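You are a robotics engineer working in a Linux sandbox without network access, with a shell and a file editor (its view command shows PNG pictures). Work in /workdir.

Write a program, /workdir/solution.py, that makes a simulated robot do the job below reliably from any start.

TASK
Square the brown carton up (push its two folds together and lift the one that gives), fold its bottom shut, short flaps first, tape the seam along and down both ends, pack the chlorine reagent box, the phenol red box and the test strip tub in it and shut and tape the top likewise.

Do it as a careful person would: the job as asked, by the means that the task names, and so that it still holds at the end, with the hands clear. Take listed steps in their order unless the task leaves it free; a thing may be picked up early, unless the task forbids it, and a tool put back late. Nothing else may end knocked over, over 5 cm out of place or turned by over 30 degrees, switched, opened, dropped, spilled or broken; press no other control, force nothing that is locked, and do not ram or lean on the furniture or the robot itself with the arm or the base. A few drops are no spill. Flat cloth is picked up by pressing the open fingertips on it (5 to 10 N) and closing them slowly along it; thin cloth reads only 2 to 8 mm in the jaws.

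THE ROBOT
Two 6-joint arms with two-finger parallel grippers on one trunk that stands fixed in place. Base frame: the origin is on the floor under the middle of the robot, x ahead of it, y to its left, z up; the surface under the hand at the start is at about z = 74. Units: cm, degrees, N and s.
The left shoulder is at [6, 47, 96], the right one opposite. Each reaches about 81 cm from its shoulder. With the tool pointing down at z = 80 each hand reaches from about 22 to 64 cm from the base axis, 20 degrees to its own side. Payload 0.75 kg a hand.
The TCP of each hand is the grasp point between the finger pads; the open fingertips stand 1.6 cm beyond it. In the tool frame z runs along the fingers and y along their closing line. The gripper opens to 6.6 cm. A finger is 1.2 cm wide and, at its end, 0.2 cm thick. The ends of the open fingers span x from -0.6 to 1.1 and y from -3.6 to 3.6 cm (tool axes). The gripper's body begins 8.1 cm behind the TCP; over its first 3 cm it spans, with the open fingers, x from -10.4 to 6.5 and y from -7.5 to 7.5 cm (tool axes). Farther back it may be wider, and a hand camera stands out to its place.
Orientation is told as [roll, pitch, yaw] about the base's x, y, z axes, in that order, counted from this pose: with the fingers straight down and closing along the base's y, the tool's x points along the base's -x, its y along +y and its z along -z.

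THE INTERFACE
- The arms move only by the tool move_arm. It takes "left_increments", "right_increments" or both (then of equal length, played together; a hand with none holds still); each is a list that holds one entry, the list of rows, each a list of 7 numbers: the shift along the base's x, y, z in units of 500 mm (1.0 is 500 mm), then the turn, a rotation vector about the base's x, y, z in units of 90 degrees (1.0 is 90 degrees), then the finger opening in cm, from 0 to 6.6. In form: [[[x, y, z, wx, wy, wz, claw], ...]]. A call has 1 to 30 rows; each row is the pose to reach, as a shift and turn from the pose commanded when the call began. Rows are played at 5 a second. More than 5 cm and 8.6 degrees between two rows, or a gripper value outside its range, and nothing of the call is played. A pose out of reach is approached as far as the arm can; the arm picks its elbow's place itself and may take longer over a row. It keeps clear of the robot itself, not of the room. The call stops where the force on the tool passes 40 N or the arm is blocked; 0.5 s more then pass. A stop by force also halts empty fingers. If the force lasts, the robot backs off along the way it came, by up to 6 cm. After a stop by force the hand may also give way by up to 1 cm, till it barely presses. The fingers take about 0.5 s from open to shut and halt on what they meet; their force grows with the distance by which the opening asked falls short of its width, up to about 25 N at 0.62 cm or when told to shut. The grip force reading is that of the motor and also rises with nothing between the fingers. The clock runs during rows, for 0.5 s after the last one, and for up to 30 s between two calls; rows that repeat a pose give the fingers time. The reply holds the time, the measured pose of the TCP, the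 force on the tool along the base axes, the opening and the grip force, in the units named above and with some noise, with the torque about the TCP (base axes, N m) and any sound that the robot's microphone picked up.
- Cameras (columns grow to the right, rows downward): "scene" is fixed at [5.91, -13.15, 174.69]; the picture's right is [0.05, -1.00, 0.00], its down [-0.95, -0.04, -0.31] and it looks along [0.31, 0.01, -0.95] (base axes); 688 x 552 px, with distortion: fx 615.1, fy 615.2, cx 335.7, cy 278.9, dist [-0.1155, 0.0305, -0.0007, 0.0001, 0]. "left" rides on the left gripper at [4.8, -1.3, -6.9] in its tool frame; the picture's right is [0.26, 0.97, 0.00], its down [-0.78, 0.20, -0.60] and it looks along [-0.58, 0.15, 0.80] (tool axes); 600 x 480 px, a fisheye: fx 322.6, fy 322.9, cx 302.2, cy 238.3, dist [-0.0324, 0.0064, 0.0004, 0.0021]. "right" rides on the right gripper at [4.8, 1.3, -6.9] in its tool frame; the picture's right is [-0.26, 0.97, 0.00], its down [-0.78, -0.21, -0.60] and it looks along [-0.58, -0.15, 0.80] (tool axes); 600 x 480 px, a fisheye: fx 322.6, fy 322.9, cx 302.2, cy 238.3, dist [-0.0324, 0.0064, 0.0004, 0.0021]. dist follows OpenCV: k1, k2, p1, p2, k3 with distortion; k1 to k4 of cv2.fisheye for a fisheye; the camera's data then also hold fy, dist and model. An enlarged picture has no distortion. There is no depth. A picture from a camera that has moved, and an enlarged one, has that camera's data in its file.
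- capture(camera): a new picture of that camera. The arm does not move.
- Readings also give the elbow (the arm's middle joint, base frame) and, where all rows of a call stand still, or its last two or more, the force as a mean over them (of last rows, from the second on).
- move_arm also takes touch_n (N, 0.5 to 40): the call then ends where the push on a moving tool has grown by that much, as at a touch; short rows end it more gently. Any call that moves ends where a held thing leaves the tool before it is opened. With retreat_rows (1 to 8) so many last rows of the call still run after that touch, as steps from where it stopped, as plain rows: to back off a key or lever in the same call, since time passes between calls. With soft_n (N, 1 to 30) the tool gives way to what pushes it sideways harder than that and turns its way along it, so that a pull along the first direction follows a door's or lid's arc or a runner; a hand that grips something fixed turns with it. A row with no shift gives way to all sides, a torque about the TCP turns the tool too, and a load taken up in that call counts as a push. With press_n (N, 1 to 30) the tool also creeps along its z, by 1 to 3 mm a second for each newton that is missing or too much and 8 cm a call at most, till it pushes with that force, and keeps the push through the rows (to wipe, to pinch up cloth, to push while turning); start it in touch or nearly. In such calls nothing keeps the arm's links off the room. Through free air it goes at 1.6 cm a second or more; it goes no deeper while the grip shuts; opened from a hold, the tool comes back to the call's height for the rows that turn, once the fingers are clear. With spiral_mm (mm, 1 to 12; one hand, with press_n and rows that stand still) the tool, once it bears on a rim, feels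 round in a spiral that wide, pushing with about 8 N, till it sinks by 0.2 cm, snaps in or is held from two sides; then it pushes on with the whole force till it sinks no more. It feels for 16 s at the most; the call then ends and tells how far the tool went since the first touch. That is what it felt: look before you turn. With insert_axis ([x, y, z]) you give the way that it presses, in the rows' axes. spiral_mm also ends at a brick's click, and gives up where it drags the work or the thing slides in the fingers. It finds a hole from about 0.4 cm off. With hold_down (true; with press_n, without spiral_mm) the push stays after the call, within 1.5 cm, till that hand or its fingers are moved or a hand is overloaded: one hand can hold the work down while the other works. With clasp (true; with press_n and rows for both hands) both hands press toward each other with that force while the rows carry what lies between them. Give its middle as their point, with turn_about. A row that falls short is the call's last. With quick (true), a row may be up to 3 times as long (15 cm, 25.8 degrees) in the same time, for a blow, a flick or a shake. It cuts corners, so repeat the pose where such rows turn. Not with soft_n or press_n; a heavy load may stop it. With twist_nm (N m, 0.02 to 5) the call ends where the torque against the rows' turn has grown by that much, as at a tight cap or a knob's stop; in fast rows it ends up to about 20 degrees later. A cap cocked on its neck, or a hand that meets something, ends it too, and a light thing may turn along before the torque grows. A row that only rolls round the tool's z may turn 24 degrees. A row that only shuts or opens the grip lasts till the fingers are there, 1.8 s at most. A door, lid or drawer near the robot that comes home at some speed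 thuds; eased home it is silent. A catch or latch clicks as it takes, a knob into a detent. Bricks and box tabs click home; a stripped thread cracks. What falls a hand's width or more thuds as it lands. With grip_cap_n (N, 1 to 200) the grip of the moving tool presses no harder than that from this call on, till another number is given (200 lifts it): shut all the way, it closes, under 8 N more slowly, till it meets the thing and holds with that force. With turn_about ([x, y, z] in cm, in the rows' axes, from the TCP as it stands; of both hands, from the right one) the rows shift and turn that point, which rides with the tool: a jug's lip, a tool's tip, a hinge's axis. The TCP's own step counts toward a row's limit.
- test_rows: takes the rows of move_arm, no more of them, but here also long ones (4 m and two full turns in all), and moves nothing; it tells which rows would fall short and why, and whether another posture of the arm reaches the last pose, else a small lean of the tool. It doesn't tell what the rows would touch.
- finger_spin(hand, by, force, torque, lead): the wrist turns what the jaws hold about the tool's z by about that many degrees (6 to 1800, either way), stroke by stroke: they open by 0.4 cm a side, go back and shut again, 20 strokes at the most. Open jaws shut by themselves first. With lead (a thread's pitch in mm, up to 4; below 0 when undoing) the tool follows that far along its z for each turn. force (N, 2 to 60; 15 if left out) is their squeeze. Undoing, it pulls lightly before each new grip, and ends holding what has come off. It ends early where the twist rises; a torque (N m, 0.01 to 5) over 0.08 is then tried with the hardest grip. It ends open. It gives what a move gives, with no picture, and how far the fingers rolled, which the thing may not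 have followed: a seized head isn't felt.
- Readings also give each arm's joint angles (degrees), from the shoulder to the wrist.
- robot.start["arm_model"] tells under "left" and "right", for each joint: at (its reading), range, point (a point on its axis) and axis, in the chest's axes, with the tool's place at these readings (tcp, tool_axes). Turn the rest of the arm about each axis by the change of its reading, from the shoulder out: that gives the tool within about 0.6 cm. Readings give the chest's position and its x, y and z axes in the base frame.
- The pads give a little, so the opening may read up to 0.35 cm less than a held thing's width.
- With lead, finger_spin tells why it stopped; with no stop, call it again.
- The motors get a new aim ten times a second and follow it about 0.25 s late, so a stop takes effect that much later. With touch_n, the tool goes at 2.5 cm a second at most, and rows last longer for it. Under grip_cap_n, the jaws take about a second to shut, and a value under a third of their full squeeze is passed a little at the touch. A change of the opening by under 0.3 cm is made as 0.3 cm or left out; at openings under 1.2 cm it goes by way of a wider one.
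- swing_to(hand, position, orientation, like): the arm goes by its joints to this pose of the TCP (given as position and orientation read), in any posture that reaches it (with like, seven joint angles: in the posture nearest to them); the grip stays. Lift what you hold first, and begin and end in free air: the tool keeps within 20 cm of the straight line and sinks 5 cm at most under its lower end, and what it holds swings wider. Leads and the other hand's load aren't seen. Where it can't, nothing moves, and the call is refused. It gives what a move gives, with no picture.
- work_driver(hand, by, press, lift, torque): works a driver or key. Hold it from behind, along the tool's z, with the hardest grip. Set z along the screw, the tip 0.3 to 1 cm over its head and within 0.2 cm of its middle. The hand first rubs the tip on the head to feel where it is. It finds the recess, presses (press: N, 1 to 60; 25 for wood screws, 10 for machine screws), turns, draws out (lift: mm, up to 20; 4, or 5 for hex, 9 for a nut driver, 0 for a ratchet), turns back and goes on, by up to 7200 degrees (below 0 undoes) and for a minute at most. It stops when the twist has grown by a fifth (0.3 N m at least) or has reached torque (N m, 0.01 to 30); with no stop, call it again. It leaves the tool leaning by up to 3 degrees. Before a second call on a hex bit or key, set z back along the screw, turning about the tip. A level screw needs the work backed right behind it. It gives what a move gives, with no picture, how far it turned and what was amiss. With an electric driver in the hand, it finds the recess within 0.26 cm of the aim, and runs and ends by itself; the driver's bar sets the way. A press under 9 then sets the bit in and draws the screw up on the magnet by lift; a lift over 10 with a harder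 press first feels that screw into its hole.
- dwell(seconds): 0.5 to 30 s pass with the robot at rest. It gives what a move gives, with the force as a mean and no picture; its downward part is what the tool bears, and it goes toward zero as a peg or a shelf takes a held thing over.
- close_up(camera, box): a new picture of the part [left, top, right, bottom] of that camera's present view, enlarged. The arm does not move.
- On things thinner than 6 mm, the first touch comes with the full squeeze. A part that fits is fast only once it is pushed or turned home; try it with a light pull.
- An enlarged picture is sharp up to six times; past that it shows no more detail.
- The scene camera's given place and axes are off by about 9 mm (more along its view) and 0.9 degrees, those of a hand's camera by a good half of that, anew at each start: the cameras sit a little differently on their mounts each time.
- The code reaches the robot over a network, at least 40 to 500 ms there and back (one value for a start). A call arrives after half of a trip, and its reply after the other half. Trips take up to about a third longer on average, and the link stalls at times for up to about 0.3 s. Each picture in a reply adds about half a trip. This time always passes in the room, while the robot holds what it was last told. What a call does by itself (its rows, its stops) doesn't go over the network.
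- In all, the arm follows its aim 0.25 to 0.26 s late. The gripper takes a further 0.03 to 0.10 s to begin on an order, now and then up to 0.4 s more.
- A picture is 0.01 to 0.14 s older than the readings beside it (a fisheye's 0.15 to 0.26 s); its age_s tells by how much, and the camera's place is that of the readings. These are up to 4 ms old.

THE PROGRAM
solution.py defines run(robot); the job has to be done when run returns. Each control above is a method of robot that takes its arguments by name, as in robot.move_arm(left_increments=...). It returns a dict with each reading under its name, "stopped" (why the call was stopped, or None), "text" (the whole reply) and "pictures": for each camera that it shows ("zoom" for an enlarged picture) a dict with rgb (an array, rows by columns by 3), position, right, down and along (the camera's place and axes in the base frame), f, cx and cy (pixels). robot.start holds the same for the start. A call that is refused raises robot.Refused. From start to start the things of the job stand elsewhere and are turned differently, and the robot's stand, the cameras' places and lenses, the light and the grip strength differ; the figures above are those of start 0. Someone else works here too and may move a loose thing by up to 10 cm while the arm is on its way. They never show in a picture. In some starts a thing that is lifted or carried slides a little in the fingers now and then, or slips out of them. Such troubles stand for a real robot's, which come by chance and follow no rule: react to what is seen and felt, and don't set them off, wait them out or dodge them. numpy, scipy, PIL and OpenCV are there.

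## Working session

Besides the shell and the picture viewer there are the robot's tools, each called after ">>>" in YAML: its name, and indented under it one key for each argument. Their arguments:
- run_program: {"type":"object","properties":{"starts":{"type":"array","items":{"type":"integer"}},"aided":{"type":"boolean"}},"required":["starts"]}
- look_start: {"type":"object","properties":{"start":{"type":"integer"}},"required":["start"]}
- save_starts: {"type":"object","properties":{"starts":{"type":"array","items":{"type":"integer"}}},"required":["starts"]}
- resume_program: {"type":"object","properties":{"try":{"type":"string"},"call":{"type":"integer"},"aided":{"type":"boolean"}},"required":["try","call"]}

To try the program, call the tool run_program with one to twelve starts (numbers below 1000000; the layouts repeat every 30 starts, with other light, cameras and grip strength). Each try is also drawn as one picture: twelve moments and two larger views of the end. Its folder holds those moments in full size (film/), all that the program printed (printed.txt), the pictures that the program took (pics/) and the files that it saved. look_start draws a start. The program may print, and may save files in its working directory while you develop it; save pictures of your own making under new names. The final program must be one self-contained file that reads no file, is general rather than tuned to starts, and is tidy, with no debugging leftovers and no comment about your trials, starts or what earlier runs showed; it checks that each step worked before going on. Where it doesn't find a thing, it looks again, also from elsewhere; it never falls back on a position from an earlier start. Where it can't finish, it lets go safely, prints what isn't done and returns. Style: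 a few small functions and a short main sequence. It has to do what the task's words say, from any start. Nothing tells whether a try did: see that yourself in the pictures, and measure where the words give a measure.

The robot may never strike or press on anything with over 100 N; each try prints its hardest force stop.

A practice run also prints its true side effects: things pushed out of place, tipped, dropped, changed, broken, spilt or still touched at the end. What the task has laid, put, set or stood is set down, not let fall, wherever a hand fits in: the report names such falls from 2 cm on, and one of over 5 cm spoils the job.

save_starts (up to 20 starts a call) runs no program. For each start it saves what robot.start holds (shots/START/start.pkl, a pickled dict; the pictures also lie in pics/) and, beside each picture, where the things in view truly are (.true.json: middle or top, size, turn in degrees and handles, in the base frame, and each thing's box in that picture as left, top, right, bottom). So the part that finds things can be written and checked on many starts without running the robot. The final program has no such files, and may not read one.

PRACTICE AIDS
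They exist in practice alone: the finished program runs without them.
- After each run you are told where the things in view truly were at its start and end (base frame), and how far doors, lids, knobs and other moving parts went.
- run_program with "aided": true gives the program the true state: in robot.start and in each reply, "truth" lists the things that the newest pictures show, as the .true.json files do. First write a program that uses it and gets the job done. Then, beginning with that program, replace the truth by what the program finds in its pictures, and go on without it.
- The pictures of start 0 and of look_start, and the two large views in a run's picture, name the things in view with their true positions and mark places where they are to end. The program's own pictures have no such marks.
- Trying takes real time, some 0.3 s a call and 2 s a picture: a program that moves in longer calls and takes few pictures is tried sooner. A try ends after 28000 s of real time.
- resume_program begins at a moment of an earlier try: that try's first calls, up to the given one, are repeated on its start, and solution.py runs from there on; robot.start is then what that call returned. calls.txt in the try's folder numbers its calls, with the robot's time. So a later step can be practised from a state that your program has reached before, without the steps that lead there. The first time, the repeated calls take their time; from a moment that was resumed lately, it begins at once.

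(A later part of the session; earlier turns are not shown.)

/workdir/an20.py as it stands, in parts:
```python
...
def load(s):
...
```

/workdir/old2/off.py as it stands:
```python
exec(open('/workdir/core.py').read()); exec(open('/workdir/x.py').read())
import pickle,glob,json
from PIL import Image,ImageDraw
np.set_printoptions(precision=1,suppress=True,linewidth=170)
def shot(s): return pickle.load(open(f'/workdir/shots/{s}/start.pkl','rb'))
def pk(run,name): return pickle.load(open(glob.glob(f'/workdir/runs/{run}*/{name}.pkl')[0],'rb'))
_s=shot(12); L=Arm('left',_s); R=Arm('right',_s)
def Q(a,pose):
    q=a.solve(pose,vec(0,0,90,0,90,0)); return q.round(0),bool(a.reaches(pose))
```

```bash
cd /workdir && for s in 19 25 13 7 3 11 16 28; do echo "## $s"; grep -E 'TROUB|STOP|GAVE|filled|TEXT|NOT|== end' runs/114_start$s/log.txt | cut -c1-190; done
```

```text
## 19
[283] STOP stopped in row 12 (right hand): the held thing left the tool; the commanded pose is now the measured one
[494] filled 0.0
[494] NOT FOUND chlorine reagent box 0.0 [26.9 16.3 0]
[500] NOT FOUND phenol red box 0.0 [27.1 26.1 0]
[539] filled 49.5 ch[-2.9 -0.6 2.4]y-1t7
[545] filled 49.0 ch[-2.9 -0.6 2.4]y-1t7
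[545] NOT FOUND phenol red box 0.0 [27.1 26.1 0]
[568] TROUBLE the phenol red box is not in the hand ['pack', '__enter__', 'holding']
[580] filled 48.25 ch[-2.9 -0.6 2.4]y-1t7
[580] NOT FOUND phenol red box 0.0 [23.5 17.8 1]
[582] NOT FOUND phenol red box 0.0 [23.5 17.8 1]
[641] filled 77.5 ch[-7.6 -0.5 2.5]y-1t1 ph[2.7 -1.8 2.2]y0t7
[647] filled 76.75 ch[-7.6 -0.5 2.5]y-1t1 ph[2.7 -1.8 2.2]y0t7
[684] filled 96.25 ch[-8.3 -0.4 2.5]y-2t1 ph[2.7 -1.8 2.2]y0t7 te[-2.1 -2.3 2.9]y56t6
[835] == end t=1526
## 25
[190] STOP stopped in row 2 (right hand): the force on the tool passed its limit at 46 N (the readings are from after the stop); the commande
[190] TROUBLE stopped in row 2 (right hand): the force on the tool passed its limit at 46 N (the readings are from after the stop); the commanded pose is now the measured one ['square', 'loo
[279] STOP stopped in row 8 (right hand): the held thing left the tool; the commanded pose is now the measured one
[473] filled 0.0
[473] NOT FOUND chlorine reagent box 0.0 [26.8 15.7 -1]
[479] NOT FOUND phenol red box 0.0 [27.2 25.7 -1]
[516] filled 54.75 ch[-2.8 -1.1 2.4]y-1t7
[522] filled 55.0 ch[-2.8 -1.1 2.4]y-1t7
[522] NOT FOUND phenol red box 0.0 [27.2 25.7 -1]
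[557] filled 77.0 ch[-7.9 -1.1 2.5]y-3t0 ph[2.8 -1.9 2.2]y-0t7
[563] filled 77.25 ch[-7.9 -1.1 2.5]y-3t0 ph[2.8 -1.9 2.2]y-0t7
[598] filled 100.75 ch[-7.9 -1.1 2.5]y-3t0 ph[3.1 -1.9 2.2]y-0t8 te[-1.8 -2.3 2.8]y-53t5
[753] == end t=1400
## 13
[350] NOT FOUND tape gun 0.51 [44.2 -63 -14]
[462] filled 0.0
[462] NOT FOUND chlorine reagent box 0.0 [26.9 16.2 0]
[468] NOT FOUND phenol red box 0.0 [27.1 26.1 0]
[504] filled 46.75 ch[-3.1 -0.7 2.4]y1t8
[510] filled 48.5 ch[-3.1 -0.7 2.4]y1t8
[510] NOT FOUND phenol red box 0.0 [27.1 26.1 0]
[550] filled 68.25 ch[-8 -0.8 2.5]y-3t1 ph[2.7 -1.4 2.2]y-0t8
[556] filled 68.0 ch[-8 -0.8 2.5]y-3t1 ph[2.7 -1.4 2.2]y-0t8
[593] filled 91.0 ch[-8.2 -0.7 2.5]y-4t1 ph[2.9 -1.4 2.2]y0t9 te[-2.2 -2.3 2.9]y-55t7
[751] == end t=1395
## 7
[220] STOP stopped in row 7 (right hand): the force on the tool passed its limit at 43 N (the readings are from after the stop); the commande
[220] TROUBLE stopped in row 7 (right hand): the force on the tool passed its limit at 43 N (the readings are from after the stop); the commanded pose is now the measured one ['square', 'loo
[262] STOP stopped in row 7 (right hand): the force on the tool passed its limit at 43 N (the readings are from after the stop); the commande
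[262] TROUBLE stopped in row 7 (right hand): the force on the tool passed its limit at 43 N (the readings are from after the stop); the commanded pose is now the measured one ['square', 'loo
[349] STOP stopped in row 8 (right hand): the held thing left the tool; the commanded pose is now the measured one
[562] filled 0.0
[572] NOT FOUND phenol red box 0.0 [27.4 16.1 0]
[578] NOT FOUND test strip tub 0.0 [27.5 26 83]
[611] filled 48.75 ch[-2.9 -1.2 2.7]y-0t9
[617] filled 48.25 ch[-2.9 -1.2 2.7]y-0t9
[617] NOT FOUND phenol red box 0.0 [27.4 16.1 0]
[623] NOT FOUND test strip tub 0.0 [27.5 26 83]
[653] filled 84.25 ch[-7.7 -1.1 2.8]y-4t3 ph[3.1 -1.9 2.4]y-2t10
[659] filled 83.75 ch[-7.7 -1.1 2.8]y-4t3 ph[3.1 -1.9 2.4]y-2t10
[659] NOT FOUND test strip tub 0.0 [27.5 26 83]
[688] filled 102.5 ch[-8.2 -1.2 2.8]y-4t3 ph[3.1 -1.9 2.4]y-2t11 te[-2.1 -2.5 3]y86t11
[839] == end t=1536
## 3
[239] STOP stopped in row 4 (right hand): the held thing left the tool; the commanded pose is now the measured one
[436] filled 0.0
[436] NOT FOUND chlorine reagent box 0.0 [26.7 16.1 -180]
[442] NOT FOUND phenol red box 0.0 [26.8 25.8 0]
[485] filled 51.75 ch[-2.9 -0.1 2.4]y-1t7
[491] filled 50.5 ch[-2.9 -0.1 2.4]y-1t7
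[491] NOT FOUND phenol red box 0.0 [26.8 25.8 0]
[530] filled 83.0 ch[-8 -0.2 2.4]y-4t0 ph[2.4 -1.3 2.1]y-1t6
[536] filled 79.25 ch[-8 -0.2 2.4]y-4t0 ph[2.4 -1.3 2.1]y-1t6
[572] filled 100.25 ch[-8.2 -0.1 2.4]y-4t0 ph[2.8 -1.3 2.1]y1t7 te[-2.2 -2.2 2.8]y75t6
[727] == end t=1321
## 11
[450] filled 0.0
[460] NOT FOUND phenol red box 0.0 [26.1 15.9 -1]
[466] NOT FOUND test strip tub 0.0 [26.5 25.9 -82]
[513] filled 33.5 ch[-3.2 -0.9 2.4]y2t8
[519] filled 32.25 ch[-3.2 -0.9 2.4]y2t8
[519] NOT FOUND phenol red box 0.0 [26.1 15.9 -1]
[525] NOT FOUND test strip tub 0.0 [26.5 25.9 -82]
[553] filled 27.0 ch[-7.8 -0.9 2.4]y-0t0 ph[2.5 -1.6 2.1]y-0t6
[553] NOT FOUND phenol red box 0.0 [39 -3.4 89]
[555] NOT FOUND phenol red box 0.0 [39 -3.4 89]
[557] NOT FOUND phenol red box 0.0 [39 -3.4 89]
[559] NOT FOUND phenol red box 0.0 [39 -3.4 89]
[561] NOT FOUND phenol red box 0.0 [39 -3.4 89]
[563] NOT FOUND phenol red box 0.0 [39 -3.4 89]
[563] NOT FOUND phenol red box 0.0 [39 -3.4 89]
[565] NOT FOUND phenol red box 0.0 [39 -3.4 89]
[567] NOT FOUND phenol red box 0.0 [39 -3.4 89]
[569] NOT FOUND phenol red box 0.0 [39 -3.4 89]
[571] NOT FOUND phenol red box 0.0 [39 -3.4 89]
[573] NOT FOUND phenol red box 0.0 [39 -3.4 89]
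[575] NOT FOUND phenol red box 0.0 [39 -3.4 89]
[583] NOT FOUND phenol red box 0.0 [39 -3.4 89]
[583] NOT FOUND phenol red box 0.0 [39 -3.4 89]
[587] NOT FOUND phenol red box 0.0 [39 -3.4 89]
[587] NOT FOUND phenol red box 0.0 [39 -3.4 89]
[595] NOT FOUND phenol red box 0.0 [39 -3.4 89]
[597] NOT FOUND phenol red box 0.02 [39 -3.4 89]
[599] NOT FOUND phenol red box 0.0 [39 -3.4 89]
[601] NOT FOUND phenol red box 0.0 [39 -3.4 89]
[601] NOT FOUND phenol red box 0.0 [39 -3.4 89]
[603] NOT FOUND phenol red box 0.0 [39 -3.4 89]
[603] NOT FOUND phenol red box 0.0 [39 -3.4 89]
[603] TROUBLE the phenol red box is nowhere to be seen ['pack', 'clear_table', 'search']
[615] filled 27.0 ch[-7.8 -0.9 2.4]y-0t0 ph[2.5 -1.6 2.1]y-0t6
[617] NOT FOUND phenol red box 0.0 [39 -3.4 89]
[619] NOT FOUND phenol red box 0.0 [39 -3.4 89]
[621] NOT FOUND phenol red box 0.0 [39 -3.4 89]
[623] NOT FOUND phenol red box 0.0 [39 -3.4 89]
[625] NOT FOUND phenol red box 0.0 [39 -3.4 89]
[627] NOT FOUND phenol red box 0.03 [39 -3.4 89]
[629] NOT FOUND phenol red box 0.0 [39 -3.4 89]
[631] NOT FOUND phenol red box 0.0 [39 -3.4 89]
[633] NOT FOUND phenol red box 0.0 [39 -3.4 89]
[635] NOT FOUND phenol red box 0.0 [39 -3.4 89]
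[637] NOT FOUND phenol red box 0.0 [39 -3.4 89]
[639] NOT FOUND phenol red box 0.0 [39 -3.4 89]
[639] NOT FOUND phenol red box 0.0 [39 -3.4 89]
[647] NOT FOUND phenol red box 0.0 [39 -3.4 89]
[647] NOT FOUND phenol red box 0.0 [39 -3.4 89]
[651] NOT FOUND phenol red box 0.0 [39 -3.4 89]
[651] NOT FOUND phenol red box 0.0 [39 -3.4 89]
[653] NOT FOUND phenol red box 0.34 [39 -3.4 89]
[655] NOT FOUND phenol red box 0.0 [39 -3.4 89]
[657] NOT FOUND phenol red box 0.0 [39 -3.4 89]
[659] NOT FOUND phenol red box 0.0 [39 -3.4 89]
[659] NOT FOUND phenol red box 0.0 [39 -3.4 89]
[661] NOT FOUND phenol red box 0.0 [39 -3.4 89]
[661] NOT FOUND phenol red box 0.0 [39 -3.4 89]
[661] TROUBLE the phenol red box is nowhere to be seen ['pack', 'clear_table', 'search']
[673] filled 29.0 ch[-7.8 -0.9 2.4]y-0t0 ph[2.5 -1.6 2.1]y-0t6
[673] NOT FOUND phenol red box 0.0 [39 -3.4 89]
[675] NOT FOUND phenol red box 0.0 [39 -3.4 89]
[677] NOT FOUND phenol red box 0.0 [39 -3.4 89]
[679] NOT FOUND phenol red box 0.0 [39 -3.4 89]
[681] NOT FOUND phenol red box 0.0 [39 -3.4 89]
[683] NOT FOUND phenol red box 0.0 [39 -3.4 89]
[683] NOT FOUND phenol red box 0.0 [39 -3.4 89]
[685] NOT FOUND phenol red box 0.0 [39 -3.4 89]
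[687] NOT FOUND phenol red box 0.0 [39 -3.4 89]
[689] NOT FOUND phenol red box 0.0 [39 -3.4 89]
[691] NOT FOUND phenol red box 0.0 [39 -3.4 89]
[693] NOT FOUND phenol red box 0.0 [39 -3.4 89]
[695] NOT FOUND phenol red box 0.0 [39 -3.4 89]
[703] NOT FOUND phenol red box 0.0 [39 -3.4 89]
[703] NOT FOUND phenol red box 0.0 [39 -3.4 89]
[707] NOT FOUND phenol red box 0.0 [39 -3.4 89]
[707] NOT FOUND phenol red box 0.0 [39 -3.4 89]
[709] NOT FOUND phenol red box 0.3 [39 -3.4 89]
[709] NOT FOUND phenol red box 0.0 [39 -3.4 89]
[711] NOT FOUND phenol red box 0.0 [39 -3.4 89]
[713] NOT FOUND phenol red box 0.0 [39 -3.4 89]
[713] NOT FOUND phenol red box 0.0 [39 -3.4 89]
[715] NOT FOUND phenol red box 0.0 [39 -3.4 89]
[715] NOT FOUND phenol red box 0.0 [39 -3.4 89]
[715] TROUBLE the phenol red box is nowhere to be seen ['pack', 'clear_table', 'search']
[727] filled 25.25 ch[-7.8 -0.9 2.4]y-0t0 ph[2.5 -1.6 2.1]y-0t6
[727] NOT FOUND phenol red box 0.0 [39 -3.4 89]
[729] NOT FOUND phenol red box 0.0 [39 -3.4 89]
[731] NOT FOUND phenol red box 0.0 [39 -3.4 89]
[733] NOT FOUND phenol red box 0.0 [39 -3.4 89]
[735] NOT FOUND phenol red box 0.0 [39 -3.4 89]
[737] NOT FOUND phenol red box 0.0 [39 -3.4 89]
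[737] NOT FOUND phenol red box 0.0 [39 -3.4 89]
[739] NOT FOUND phenol red box 0.0 [39 -3.4 89]
[741] NOT FOUND phenol red box 0.0 [39 -3.4 89]
[743] NOT FOUND phenol red box 0.0 [39 -3.4 89]
[745] NOT FOUND phenol red box 0.0 [39 -3.4 89]
[747] NOT FOUND phenol red box 0.0 [39 -3.4 89]
[749] NOT FOUND phenol red box 0.0 [39 -3.4 89]
[757] NOT FOUND phenol red box 0.0 [39 -3.4 89]
[757] NOT FOUND phenol red box 0.0 [39 -3.4 89]
[761] NOT FOUND phenol red box 0.0 [39 -3.4 89]
[761] NOT FOUND phenol red box 0.0 [39 -3.4 89]
[769] NOT FOUND phenol red box 0.0 [39 -3.4 89]
[769] NOT FOUND phenol red box 0.0 [39 -3.4 89]
[771] NOT FOUND phenol red box 0.0 [39 -3.4 89]
[773] NOT FOUND phenol red box 0.0 [39 -3.4 89]
[773] NOT FOUND phenol red box 0.0 [39 -3.4 89]
[775] NOT FOUND phenol red box 0.0 [39 -3.4 89]
[775] NOT FOUND phenol red box 0.0 [39 -3.4 89]
[775] TROUBLE the phenol red box is nowhere to be seen ['pack', 'clear_table', 'search']
[781] GAVE UP the phenol red box is nowhere to be seen
## 16
[410] STOP stopped in row 14 (right hand): the held thing left the tool; the commanded pose is now the measured one
[412] TROUBLE the tape gun is not in the hand ['tape', 'return_gun', 'check_held']
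[492] TROUBLE the tape does not stick to the end wall ['tape', 'lay_strip', 'tape_end']
[610] STOP stopped in row 7 (left hand): the force on the tool passed its limit at 40 N (the readings are from after the stop); the commanded
[610] TROUBLE stopped in row 7 (left hand): the force on the tool passed its limit at 40 N (the readings are from after the stop); the commanded pose is now the measured one ['turn_over', 'r
[641] filled 0.0
[641] NOT FOUND chlorine reagent box 0.0 [27.1 11.2 -1]
[649] NOT FOUND phenol red box 0.0 [27.2 15.8 -1]
[670] STOP stopped in row 2 (left hand): the force on the tool passed its limit at 40 N (the readings are from after the stop); the commanded
[670] TROUBLE stopped in row 2 (left hand): the force on the tool passed its limit at 40 N (the readings are from after the stop); the commanded pose is now the measured one ['pack', 'clear_
[682] filled 0.0
[690] NOT FOUND phenol red box 0.0 [27.2 15.8 -1]
[711] STOP stopped in row 2 (left hand): the force on the tool passed its limit at 40 N (the readings are from after the stop); the commanded
[711] TROUBLE stopped in row 2 (left hand): the force on the tool passed its limit at 40 N (the readings are from after the stop); the commanded pose is now the measured one ['pack', 'clear_
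[723] filled 0.0
[731] NOT FOUND phenol red box 0.0 [27.2 15.8 -1]
[752] STOP stopped in row 2 (left hand): the force on the tool passed its limit at 40 N (the readings are from after the stop); the commanded
[752] TROUBLE stopped in row 2 (left hand): the force on the tool passed its limit at 40 N (the readings are from after the stop); the commanded pose is now the measured one ['pack', 'clear_
[777] filled 0.0
[785] NOT FOUND phenol red box 0.0 [27.2 15.8 -1]
[806] STOP stopped in row 2 (left hand): the force on the tool passed its limit at 42 N (the readings are from after the stop); the commanded
[806] TROUBLE stopped in row 2 (left hand): the force on the tool passed its limit at 42 N (the readings are from after the stop); the commanded pose is now the measured one ['pack', 'clear_
[812] GAVE UP stopped in row 2 (left hand): the force on the tool passed its limit at 42 N (the readings are from after the stop); the commanded pose is now the measured one
## 28
[245] STOP stopped in row 7 (right hand): the held thing left the tool; the commanded pose is now the measured one
[485] filled 0.0
[485] NOT FOUND chlorine reagent box 0.0 [27.4 16.4 1]
[491] NOT FOUND phenol red box 0.0 [27.1 26.5 0]
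[531] filled 41.0 ch[-3 -0.2 2.6]y-3t10
[537] filled 37.75 ch[-3 -0.2 2.6]y-3t10
[537] NOT FOUND phenol red box 0.0 [27.1 26.5 0]
[578] filled 62.5 ch[-7.9 -0.2 2.8]y-4t3 ph[2.7 -1.4 2.3]y-4t9
[584] filled 62.5 ch[-7.9 -0.2 2.8]y-4t3 ph[2.7 -1.4 2.3]y-4t9
[621] filled 83.0 ch[-8.6 -0.1 2.8]y-1t3 ph[3 -1.6 2.4]y-2t10 te[-2.2 -2.2 3]y-31t10
[721] TROUBLE the carton was moved ['tape', 'lay_strip', 'hold_shut']
[768] TROUBLE the carton was moved ['tape', 'lay_strip', 'hold_shut']
[866] == end t=1626
```

View /workdir/runs/114_start3/film.png

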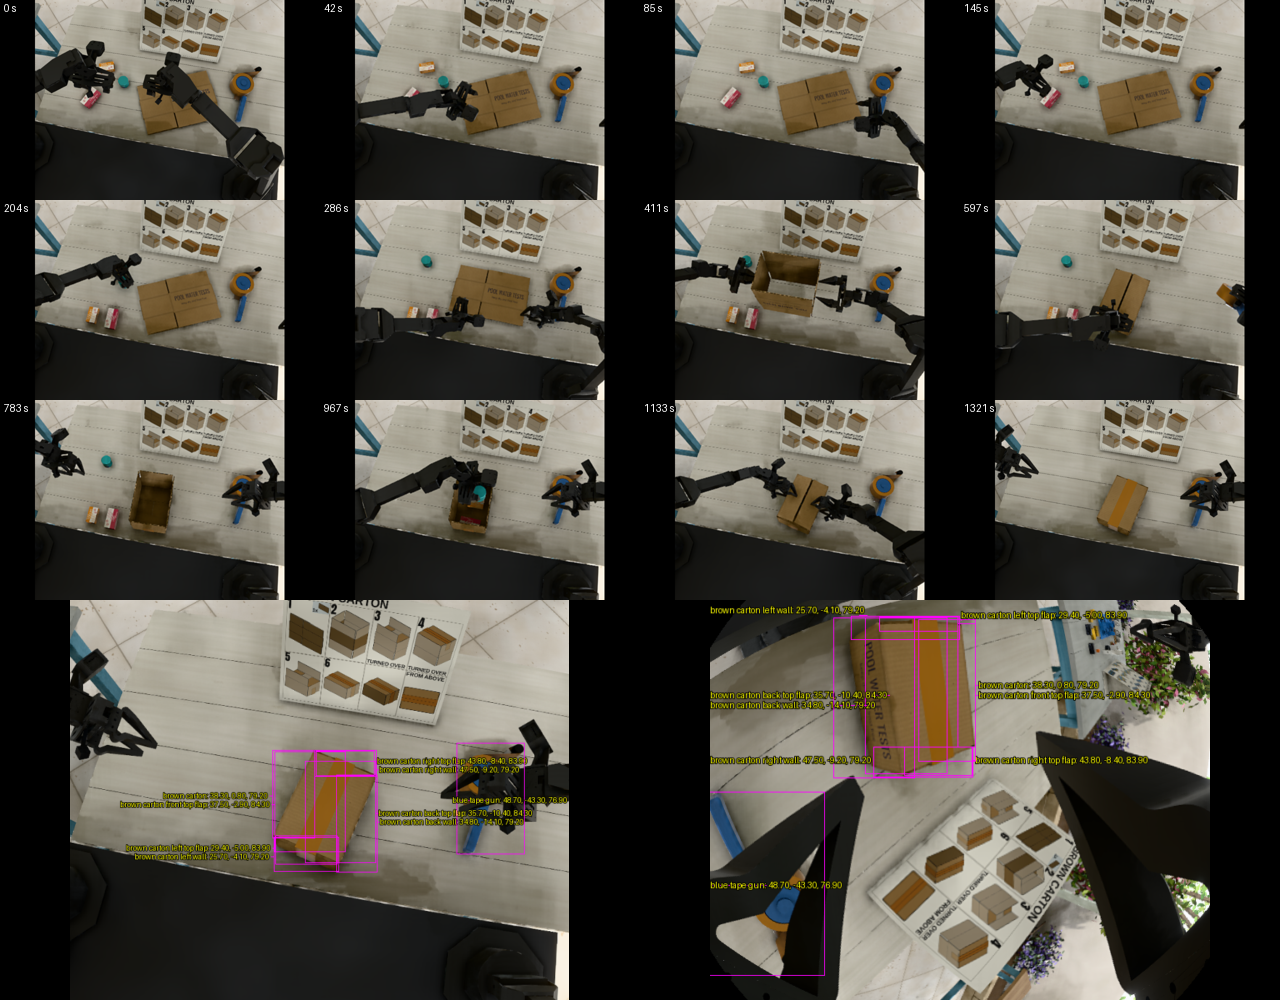

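```bash
cd /workdir && ./tr_ 114_start16 350 500 200; ls runs/114_start16 | head -80 | tr '\n' ' '
```

```text
[351] shift(arm, Z * 0.9, gun.po| [12 -44.5 -15.2] e[0.1 0.1 -0.1] T-0.22 F6 C[-0.1 0.1 1.1] p0 k-9 [1 -0.3 0.1] ro [29.9 -44.5 -14.7] w6.6 ['taker=1.82']
[354] (rig, arm, gun)| [12 -44.7 -15.1] e[0 -0.1 -0.1] T-0.35 F5 C[-0.1 0.1 1.1] p-0 k-8 [0.9 -0.4 0.2] ro [30 -44.4 -14.7] w2.33
[355] go(arm, over_home(start, 1| [13.9 -44 4.9] e[0 -0.1 -0] T0.15 F11 C[-0.1 0.1 1.1] p39 k-0 [0.2 -0.4 0.4] ro [31.4 -41.2 -1.1] w2.18
[356] swing({arm: carried(arm, s| [11.3 -42.1 9.3] e[0 -0.1 0] T-0.03 F10 C[-0.1 0.1 1.1] p41 k-0 [0.1 -0.4 0.3] ro [25.6 -39.4 -2.7] w2.16
[369] swing({arm: (CARRY, DOWN)}| [11.3 -42.1 9.3] e[-0 -0 -0] T-0.45 F9 C[-0.1 0.4 1.1] p42 k-0 [-0.1 0.3 0.2] ro [-3.5 -41.7 -2.9] w2.16
[370] swing({arm: roller(carton,| [0.6 -25.3 -0.5] e[-0.4 -0.2 -0.4] T0.09 F7 C[-0.1 0.4 1.1] p42 k-0 [0 0.3 0.4] ro [0.2 -25 -0.6] w2.16
[371] go(arm, roller(carton, (1,| [0.8 -14.7 -2.9] e[-0.2 -0.1 -0.2] T0.24 F10 C[-0.1 0.4 1.1] p41 k-0 [-0.1 0.3 0.4] ro [0.4 -14.5 -3.1] w2.16
[374] clench(arm, 0, 10)| [1 -14.7 -2.9] e[0.1 -0.1 -0.1] T0.03 F9 C[-0.1 0.4 1.1] p42 k0 [-0 0.3 0.3] ro [0.8 -14.4 -3] w2.18
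[375] go(arm, roller(carton, (1,| [1 -9.5 -3.2] e[-0 -0.2 -0.2] T0.26 F8 C[-0 0.5 1.4] p38 k-0 [-0.1 0.3 0.4] ro [0.6 -10.3 -3.3] w2.18
[376] clench(arm, 0)| [1 -9.5 -3.1] e[0 -0.2 -0.1] T0.01 F9 C[-0 0.6 1.4] p38 k-0 [-0.1 0.3 0.4] ro [0.6 -10.3 -3.3] w2.16
[377] go(arm, roller(carton, (3,| [14.1 -0.1 -5.1] e[-0.4 -0.1 -0.1] T0.32 F14 C[-0 0.6 1.4] p38 k-0 [0 0.3 0.5] ro [13.8 -0.9 -5] w2.16
[381] go(right, wall(1, *start),| [13.8 -0 -4.9] e[0.1 -0 0.1] T-0.13 F16 C[-0 0.6 1.4] p38 k-1 [0 0.3 0.4] ro [13.2 -0.8 -4.8] w2.16
[382] move({right: [wall(-depth,| [10.5 -0.1 -5.3] e[-0.1 -0.1 -0.3] T-0.96 F21 C[-0.1 0.5 1.1] p38 k8 [-0.2 0.4 0.4] ro [12.6 -0.8 -5.8] w2.38
[383] go(right, wall(-depth, *fi| [10.1 0 -0.5] e[-0.5 0 -0.5] T-0.8 F12 C[-0.3 0.4 0.8] p39 k8 [-0.1 0.5 0.4] ro [12.3 -0.6 -0.8] w2.38
[384] move({right: [wall(0.3, *f| [12.8 0 -0.1] e[-0.2 0 -0.1] T-0.03 F16 C[-0.2 0.4 1.1] p41 k1 [-0.3 0.4 0.4] ro [12.7 -0 -0.4] w2.18 ['rip']
[385] go(right, seam(12.8, 2.6, | [8.8 -0.2 3.1] e[-0.4 -0.2 -0.6] T0.35 F16 C[-0.2 0.4 0.8] p40 k0 [-0.3 0.4 0.3] ro [8.6 -0.3 2.7] w2.16
[389] go(right, seam(1, top), sp| [1.5 -0.3 2.2] e[0.5 -0.3 0.1] T0.02 F11 C[-0.2 0.4 0.8] p40 k0 [-0.3 0.4 0.4] ro [1.2 -0.7 1.9] w2.16 ['rip', 'rip, rip']
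[392] go(right, seam(-10.8, top)| [-10.6 -0.3 2.3] e[0.2 -0.3 0.1] T0.0 F10 C[-0.6 0.5 0.8] p40 k-0 [-0.3 0.3 0.3] ro [-10.9 -0.7 1.9] w2.16 ['rip, rip, rip, rip']
[397] go(right, seam(-11, top + | [-11.4 -0.3 2.8] e[-0.4 -0.3 -0] T0.09 F8 C[-0.2 0.4 0.8] p40 k-1 [-0.4 0.4 0.3] ro [-11.9 -0.6 2.4] w2.16
[398] go(right, seam(-11.5, top | [-13.9 -0.1 1.6] e[-0.6 -0.1 -0.6] T0.5 F9 C[-0.2 0.4 0.8] p40 k-0 [-0.1 0.4 0.2] ro [-14.1 -0.4 1.2] w2.16
[399] go(right, wall(1, *start),| [-14 -0.1 -2.1] e[-0.3 -0.1 -0.6] T0.51 F1 C[-0.2 0.4 0.8] p40 k-0 [-0.1 0.4 0.3] ro [-14.1 -0.5 -2.5] w2.16
[400] move({right: [wall(-depth,| [-12.2 -0 -1.7] e[-0.3 -0 -0.2] T0.84 F14 C[-0.2 0.4 0.8] p40 k-5 [-0.1 0.3 0.3] ro [-13.4 -0.4 -3.1] w2.21 ['rip']
[401] go(right, wall(-depth, *fi| [-12 -0.1 -4.4] e[-0 -0.1 -0] T0.82 F7 C[-0.2 0.4 1.1] p42 k-5 [-0.2 0.2 0.2] ro [-13.2 0.1 -6] w2.26 ['rip']
[402] move({right: [wall(0.3, *f| [-13.3 -0.2 -4.9] e[-0.3 -0.2 -0.5] T0.27 F9 C[-0.2 0.5 0.8] p42 k-6 [-0.1 0.3 0.3] ro [-14.6 0.3 -6.5] w2.26
[403] go(right, roller(carton, (| [-8.1 -18.2 5.6] e[-0.1 -0.2 -0.4] T-0.02 F9 C[-0.2 0.5 0.8] p43 k-4 [-0.4 0.3 0.3] ro [-9.6 -17.6 5] w2.23 ['snap']
[405] (rig, *rig.arms, height=98| [-8.4 -18.1 5.7] e[-0.4 -0.1 -0.3] T0.01 F8 C[-0.2 0.7 0.8] p43 k-4 [-0.5 0.3 0.3] ro [-9.8 -17.4 5.1] w2.21
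[406] swing({arm: (CARRY, DOWN)}| [11.2 -42.1 9.1] e[-0.1 -0 -0.2] T-0.46 F10 C[-0.2 0.7 0.8] p48 k-0 [-0.7 0.3 -0] ro [-2.7 -41.5 -4.9] w2.16
[408] swing({arm: carried(arm, g| [11.5 -42.1 9.1] e[0.2 -0.1 -0.2] T-0.04 F7 C[-0.2 0.7 0.8] p48 k-1 [-0.4 -0.4 0.2] ro [24.8 -40.4 -4.8] w2.16
[409] swing({arm: over_home(gun.| [12.7 -44.3 2.6] e[-0.2 0.1 -0.3] T0.5 F11 C[-0.2 0.7 0.8] p51 k-0 [-0.4 -0.4 0.2] ro [29.4 -42.3 -6.9] w2.16
[410] STOP stopped in row 14 (right hand): the held thing left the tool; the commanded pose is now the measured one
[411] go(arm, over_home(gun.home| [12.4 -44.6 -9.4] e[0.4 0.1 0.7] T-0.2 F6 C[-0.2 0.7 0.8] p11 k-4 [1 1.5 5.9] ro [30.7 -45.2 -14.7] w0.0
[412] go(arm, over_home(gun.home| [10.7 -44.9 -14.6] e[0.1 0.2 0.5] T0.29 F4 C[-0.2 0.7 0.8] p1 k-2 [-0.8 2.3 0.7] ro [30.9 -44.8 -14.7] w0.0
[412] TROUBLE the tape gun is not in the hand ['tape', 'return_gun', 'check_held']
[412] L[41.9 5.9 99.4] e[-0 0.1 0.3] F[-3 3 -1] w0.0 R[36.8 -52.6 77.1] e[0.2 0.1 0.5] F[1 1 4] w0.0 C[34.7, -13.6, 86.6] y-12 t90 W=91 bb=90 bt=2 fb=90 lb=90 rb=90
[422] find carton lr [36.1 -6.1 77.7 91.9 88 88 91.4 91.2] err [-0.1 -0.1 -0.4] s0.95 moved 0.4 W=91 bb=90 bt=2 fb=90 lb=90 rb=90
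[424] find tape g r [42.4 -55.6 15] err [-0.3 -0.2 -0] s0.95 moved 4.5
[428] find tape g rr [42.3 -55.6 15.4] err [-0.4 -0.2 0.4] s0.97 moved 0.0
[430] find tape g r [42.3 -55.6 15.8] err [-0.4 -0.2 0.8] s0.87 moved 0.0
[440] shift(arm, Z * 0.9, gun.po| [13.9 -50.5 -15.1] e[-0 -0.1 -0] T-0.25 F6 C[-0 0 0.4] p0 k-1 [0.7 -0.1 0.2] ro [31.2 -44.7 -14.7] w6.58 ['taker=1.79']
[441] (rig, arm, gun)| [13.9 -50.5 -15] e[-0 -0 0] T0.28 F5 C[-0 0 0.4] p0 k-1 [0.7 -0.2 0.3] ro [31.2 -44.8 -14.7] w2.18
[442] go(arm, over_home(start, 1| [15.8 -49.6 4.8] e[0.1 -0.1 -0.2] T0.05 F10 C[-0 0 0.4] p49 k-0 [-0.1 -0.1 -0.4] ro [32.2 -44.2 -3.4] w2.18
[443] swing({arm: carried(arm, s| [11.2 -42.5 9.4] e[0 -0 0.1] T-0.07 F10 C[-0 0 0.4] p49 k-0 [-0.2 -0.2 -0.3] ro [22.9 -35.8 -4.3] w2.18
[459] swing({arm: (CARRY, DOWN)}| [11.4 -42.4 9.9] e[0.2 0 0.6] T-0.18 F7 C[-0.1 -0 0.2] p48 k-1 [-0.4 -0 -0.6] ro [-2.3 -42.2 -3.8] w2.18
[460] swing({arm: roller(carton,| [0.9 -25 0.2] e[-0 0.2 0.3] T0.28 F5 C[-0.1 -0 0.2] p49 k-0 [-0.3 0.3 -0.6] ro [0.7 -23.3 -0.6] w2.18
[461] go(arm, roller(carton, (1,| [1 -14.7 -2.6] e[0.1 -0.1 0.2] T0.2 F11 C[-0.1 -0 0.2] p48 k-0 [-0.3 0.3 -0.6] ro [0.8 -13.3 -3.1] w2.18
[465] clench(arm, 0, 10)| [0.9 -14.4 -2.7] e[-0.1 0.2 0.1] T0.31 F8 C[-0.1 -0 0.2] p48 k-0 [-0.3 0.2 -0.6] ro [0.6 -13 -3.2] w2.18
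[466] go(arm, roller(carton, (1,| [0.9 -9.3 -2.9] e[-0.1 -0 0.1] T0.21 F8 C[-0.1 0 0.4] p39 k-0 [-0.3 0.2 -0.5] ro [0.6 -10.8 -3.2] w2.18
[467] clench(arm, 0)| [0.9 -9.3 -2.9] e[-0.1 0 0.1] T0.03 F9 C[-0.1 0.1 0.7] p39 k-1 [-0.2 0.2 -0.4] ro [0.5 -10.8 -3.1] w2.18
[468] go(arm, roller(carton, (3,| [14.4 0.2 -4.8] e[-0.1 0.2 0.2] T0.32 F13 C[-0.1 0.1 0.7] p42 k-0 [-0.4 0.2 -0.4] ro [14.1 -0.4 -5.2] w2.18
[472] go(right, wall(1, *start),| [14 -0.2 -4.9] e[0.3 -0.2 0.1] T-0.16 F16 C[-0.1 0.1 0.7] p41 k-0 [-0.4 0.2 -0.4] ro [13.6 -0.9 -5.3] w2.18
[473] move({right: [wall(-depth,| [7.6 1 -5.3] e[-3 1 -0.3] T-0.18 F17 C[-5.3 1.5 1] p43 k0 [-0.6 0.2 -0.6] ro [7.4 0.7 -5.9] w2.18
[474] go(right, wall(-depth, *fi| [6.7 1.5 -0.2] e[-3.9 1.5 -0.2] T0.3 F9 C[-6.2 1.7 0.4] p43 k0 [-0.6 0.2 -0.5] ro [6.6 1.3 -0.8] w2.18
[475] move({right: [wall(0.3, *f| [13 0.1 0.1] e[0 0.1 0.1] T0.01 F15 C[-6.2 1.7 0.4] p43 k-0 [-0.5 0.2 -0.5] ro [12.8 -0 -0.5] w2.18
[476] go(right, wall(1, *start),| [13.7 -0.1 -4.9] e[0 -0.1 0.1] T-0.13 F15 C[-6.2 1.7 0.4] p43 k-0 [-0.6 0.2 -0.5] ro [13.4 -0.3 -5.5] w2.18
[477] move({right: [wall(-depth,| [6.5 1.2 -5.2] e[-3.8 1.2 -0.2] T-0.31 F15 C[-6.4 2.1 1.7] p43 k0 [-0.6 0.2 -0.6] ro [6.2 1 -5.8] w2.18
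[478] go(right, wall(-depth, *fi| [6.2 1.6 -0.1] e[-4.1 1.6 -0.1] T0.13 F10 C[-6.6 2.5 4.1] p43 k-0 [-0.7 0.2 -0.5] ro [6 1.5 -0.8] w2.18
[479] move({right: [wall(0.3, *f| [13.1 -0.1 -0.1] e[0.1 -0.1 -0.1] T-0.02 F16 C[-6.6 2.5 4.1] p43 k-0 [-0.6 0.2 -0.6] ro [12.8 -0.2 -0.7] w2.18
[480] go(right, wall(1, *start),| [13.8 0 -4.9] e[0.1 0 0.1] T-0.09 F17 C[-6.6 2.5 4.1] p43 k0 [-0.7 0.2 -0.5] ro [13.6 -0.1 -5.6] w2.18
[481] move({right: [wall(-depth,| [6.3 1.3 -5.2] e[-3.8 1.3 -0.2] T-0.13 F19 C[-6.6 2.5 4.1] p43 k0 [-0.7 0.2 -0.6] ro [6.1 1.1 -5.9] w2.18
[482] go(right, wall(-depth, *fi| [6.1 1.5 -0.3] e[-4.1 1.5 -0.3] T-0.06 F11 C[-6.7 2.8 5.3] p43 k0 [-0.6 0.2 -0.5] ro [5.9 1.5 -1] w2.18
[483] move({right: [wall(0.3, *f| [13 -0.1 0.2] e[-0 -0.1 0.2] T0.04 F16 C[-6.7 2.8 5.3] p43 k-0 [-0.6 0.2 -0.5] ro [12.8 -0.2 -0.5] w2.18
[484] (rig, *rig.arms, height=98| [13.2 -0.2 6] e[0.2 -0.2 0] T-0.05 F20 C[-6.7 2.8 5.3] p44 k0 [-0.6 0.2 -0.6] ro [13.1 -0.2 5.4] w2.18
[485] swing({arm: (CARRY, DOWN)}| [11.3 -42.5 9.4] e[0.1 -0.1 0.1] T-0.47 F10 C[-6.7 2.8 5.3] p49 k-1 [-0.9 -0 -0.6] ro [-2.8 -42.4 -4.5] w2.16
[487] swing({arm: carried(arm, g| [11 -42.6 9.4] e[-0.2 -0.1 0.1] T-0.01 F7 C[-6.7 2.8 5.3] p48 k-0 [-0.7 -0.1 -0.4] ro [24.6 -40.5 -4.5] w2.16
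[488] swing({arm: over_home(gun.| [12.8 -44.7 2.9] e[-0.1 0.1 -0] T0.59 F10 C[-6.7 2.8 5.3] p48 k-1 [-0.5 -0.1 -0.4] ro [30.2 -42.9 -5.7] w2.16
[489] go(arm, over_home(gun.home| [12.1 -45 -9.6] e[0.3 0 0.4] T-0.41 F6 C[-6.7 2.8 5.3] p28 k-1 [-0.3 -0.1 0] ro [30.6 -43 -14.7] w2.18
[490] go(arm, over_home(gun.home| [10.4 -45.4 -15] e[-0.1 0 0.1] T-0.31 F3 C[-6.7 2.8 5.3] p0 k-1 [0 -0.1 0.3] ro [29.1 -43.2 -14.8] w2.18
[491] clench(arm, OPEN)| [10.3 -45.4 -15] e[-0.2 0 0.1] T0.12 F2 C[-6.7 2.8 5.3] p-1 k-1 [-0 0 0.3] ro [29.2 -43.3 -14.7] w6.58
[492] go(arm, backed(arm.aim, 12| [10.5 -45.5 -2.9] e[0.1 -0 0.2] T-0.26 F6 C[-6.7 2.8 5.3] p-1 k-1 [0.2 -0.2 12.4] ro [29.2 -43.3 -14.6] w6.58
[492] TROUBLE the tape does not stick to the end wall ['tape', 'lay_strip', 'tape_end']
[492] L[28.4 -4.7 99.1] e[0.2 -0.2 1.3] F[0 1 1] w4.8 R[36.7 -52.8 88.8] e[0.1 -0 0.2] F[-0 -1 -6] C[28.6, -10.9, 86.6] y-7 t90 W=91 bb=90 bt=1 fb=90 lb=90 rb=90
calib.pkl calls.txt f0052.pkl f0060.pkl f0062.pkl f0068.pkl f0070.pkl f0074.pkl f0077.pkl f0090.pkl f0093.pkl f0109.pkl f0112.pkl f0125.pkl f0129.pkl f0132.pkl f0148.pkl f0152.pkl f0156.pkl f0159.pkl f0187.pkl f0190.pkl f0210.pkl f0213.pkl f0234.pkl f0238.pkl f0242.pkl f0257.pkl f0261.pkl f0276.pkl f0280.pkl f0283.pkl f0294.pkl f0298.pkl f0301.pkl f0312.pkl f0315.pkl f0327.pkl f0331.pkl f0333.pkl f0339.pkl f0341.pkl f0359.pkl f0422.pkl f0424.pkl f0428.pkl f0430.pkl f0446.pkl f0503.pkl f0505.pkl f0511.pkl f0513.pkl f0528.pkl f0597.pkl f0601.pkl f0605.pkl f0620.pkl f0624.pkl f0639.pkl f0641.pkl f0643.pkl f0649.pkl f0651.pkl f0655.pkl f0657.pkl f0665.pkl f0668.pkl f0680.pkl f0684.pkl f0690.pkl f0692.pkl f0696.pkl f0698.pkl f0706.pkl f0709.pkl f0721.pkl f0725.pkl f0731.pkl f0733.pkl f0737.pkl 
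```

```bash
cd /workdir && cat off.py | head -60; ./tr_ 114_start28 700 775 170 | grep -v '|'; python3 - <<'E'
import pickle,cv2,glob,numpy as np
ims=[]
for s,fs in (('11',None),('3',None)):
    fs=sorted(glob.glob(f'/workdir/runs/114_start{s}/fill*.pkl'))
    fs=[fs[i] for i in ((0,1,3) if s=='11' else (1,3,5))]
    ims.append(np.hstack([cv2.resize(cv2.imdecode(pickle.load(open(f,'rb'))['views'][0][0]['rgb'],1),(420,336)) for f in fs]))
cv2.imwrite('/workdir/v/m.jpg',np.vstack(ims)[...,::-1])
E
```

```text
exec(open('/workdir/core.py').read()); exec(open('/workdir/see.py').read())
import pickle,glob,json,time
from PIL import Image,ImageDraw
np.set_printoptions(precision=2,suppress=True,linewidth=170)
def shot(s): return pickle.load(open(f'/workdir/shots/{s}/start.pkl','rb'))
def pk(run,name): return pickle.load(open(glob.glob(f'/workdir/runs/{run}*/{name}.pkl')[0],'rb'))
def truth(s):
    k={}
    for f in glob.glob(f'/workdir/shots/{s}/pics/*.true.json'): k.update({t['name']:t for t in json.load(open(f))['things']})
    return k
_s=shot(12); L=Arm('left',_s); R=Arm('right',_s)
def Q(a,pose): return a.solve(pose).round(0),bool(a.reaches(pose))
def overlay(v,model,x,crop=True,size=500,reach=3):
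    P=edge_points(model.shape(x)); i,n,w,_=v.match(model,P,reach); px=v.project(P).reshape(-1,2); p=px[i]
    lo=np.clip(px.min(0)-15,0,None) if crop else vec(0,0); hi=np.minimum(px.max(0)+15,v.hidden.shape[::-1]) if crop else vec(*v.hidden.shape[::-1])
    d=max(20,(hi-lo).max()); k=size/d; lo=lo.astype(int)
    im=Image.fromarray(v.lens['rgb']).transform((size,size),Image.AFFINE,(1/k,0,lo[0],0,1/k,lo[1]),Image.BICUBIC); D=ImageDraw.Draw(im)
    for a,ww in zip(p,w):
        a=(a+.5-lo)*k; D.ellipse([a[0]-1.3,a[1]-1.3,a[0]+1.3,a[1]+1.3],fill=(0,255,0) if abs(ww)<2.5 else (255,0,0))
    return im
def sheet(ims,cols=4,out='/workdir/v/m.jpg'):
    w,h=ims[0].size; W=Image.new('RGB',(w*min(cols,len(ims)),h*((len(ims)+cols-1)//cols)))
    for i,im in enumerate(ims): W.paste(im,(i%cols*w,i//cols*h))
    W.save(out,quality=90)
def views_of(run,name):
    d=pk(run,name); C={'left':Arm('left',_s),'right':Arm('right',_s)}; V=[]
    for lens,n,q,e in d['views']:
        if n=='scene': continue
        C[n].q=q; C[n].errors=e; C[n].whites=list(d.get('whites',{}).get(n,C[n].whites)); V.append(View(dict(lens,rgb=cv2.imdecode(lens['rgb'],1)),C[n]))
    return V,d
[711] stayed False 0.31 [-0.3 -0.2 -1 -0 0 0 -0 0]
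[721] TROUBLE the carton was moved ['tape', 'lay_strip', 'hold_shut']
[721] L[29 -4.4 98.6] e[-0.1 0 1.1] F[1 -4 -0] R[40 -45.6 88.5] e[0.2 0.1 -0.1] F[1 -0 -5] C[38.9, 1.4, 79.2] y-12 t87 W=91 bb=88 bt=48 fb=88 ft=44 lb=90 lt=88 rb=90 rt=8
[732] find carton lr [36.8 -6.1 77.1 91 227.2 183.7 42.4 187.8] err [-0.4 0 -0.5] s0.66 moved 0.2 W=91 bb=88 bt=48 fb=88 ft=44 lb=90 lt=88 rb=90 rt=87
[734] find tape g r [44 -44.9 -15.1] err [-0.8 -0.2 -0.1] s0.91 moved 1.7
[740] find tape g rrr [44 -44.9 -15] err [-0.8 -0.2 -0] s0.96 moved 0.0
[742] find tape g r [44 -44.8 -14.7] err [-0.8 -0.1 0.3] s0.82 moved 0.1
[758] stayed False 0.27 [-0.1 -0.5 -1.5 -0 0 0 -0 0]
[768] TROUBLE the carton was moved ['tape', 'lay_strip', 'hold_shut']
[768] L[28.7 -4.5 98.4] e[-0.2 -0.2 0.9] F[0 -3 -1] R[38.5 -45.4 88.7] e[0.3 -0.3 0.1] F[2 -0 -4] C[38.9, 1.4, 79.2] y-12 t87 W=91 bb=88 bt=48 fb=88 ft=44 lb=90 lt=88 rb=
```

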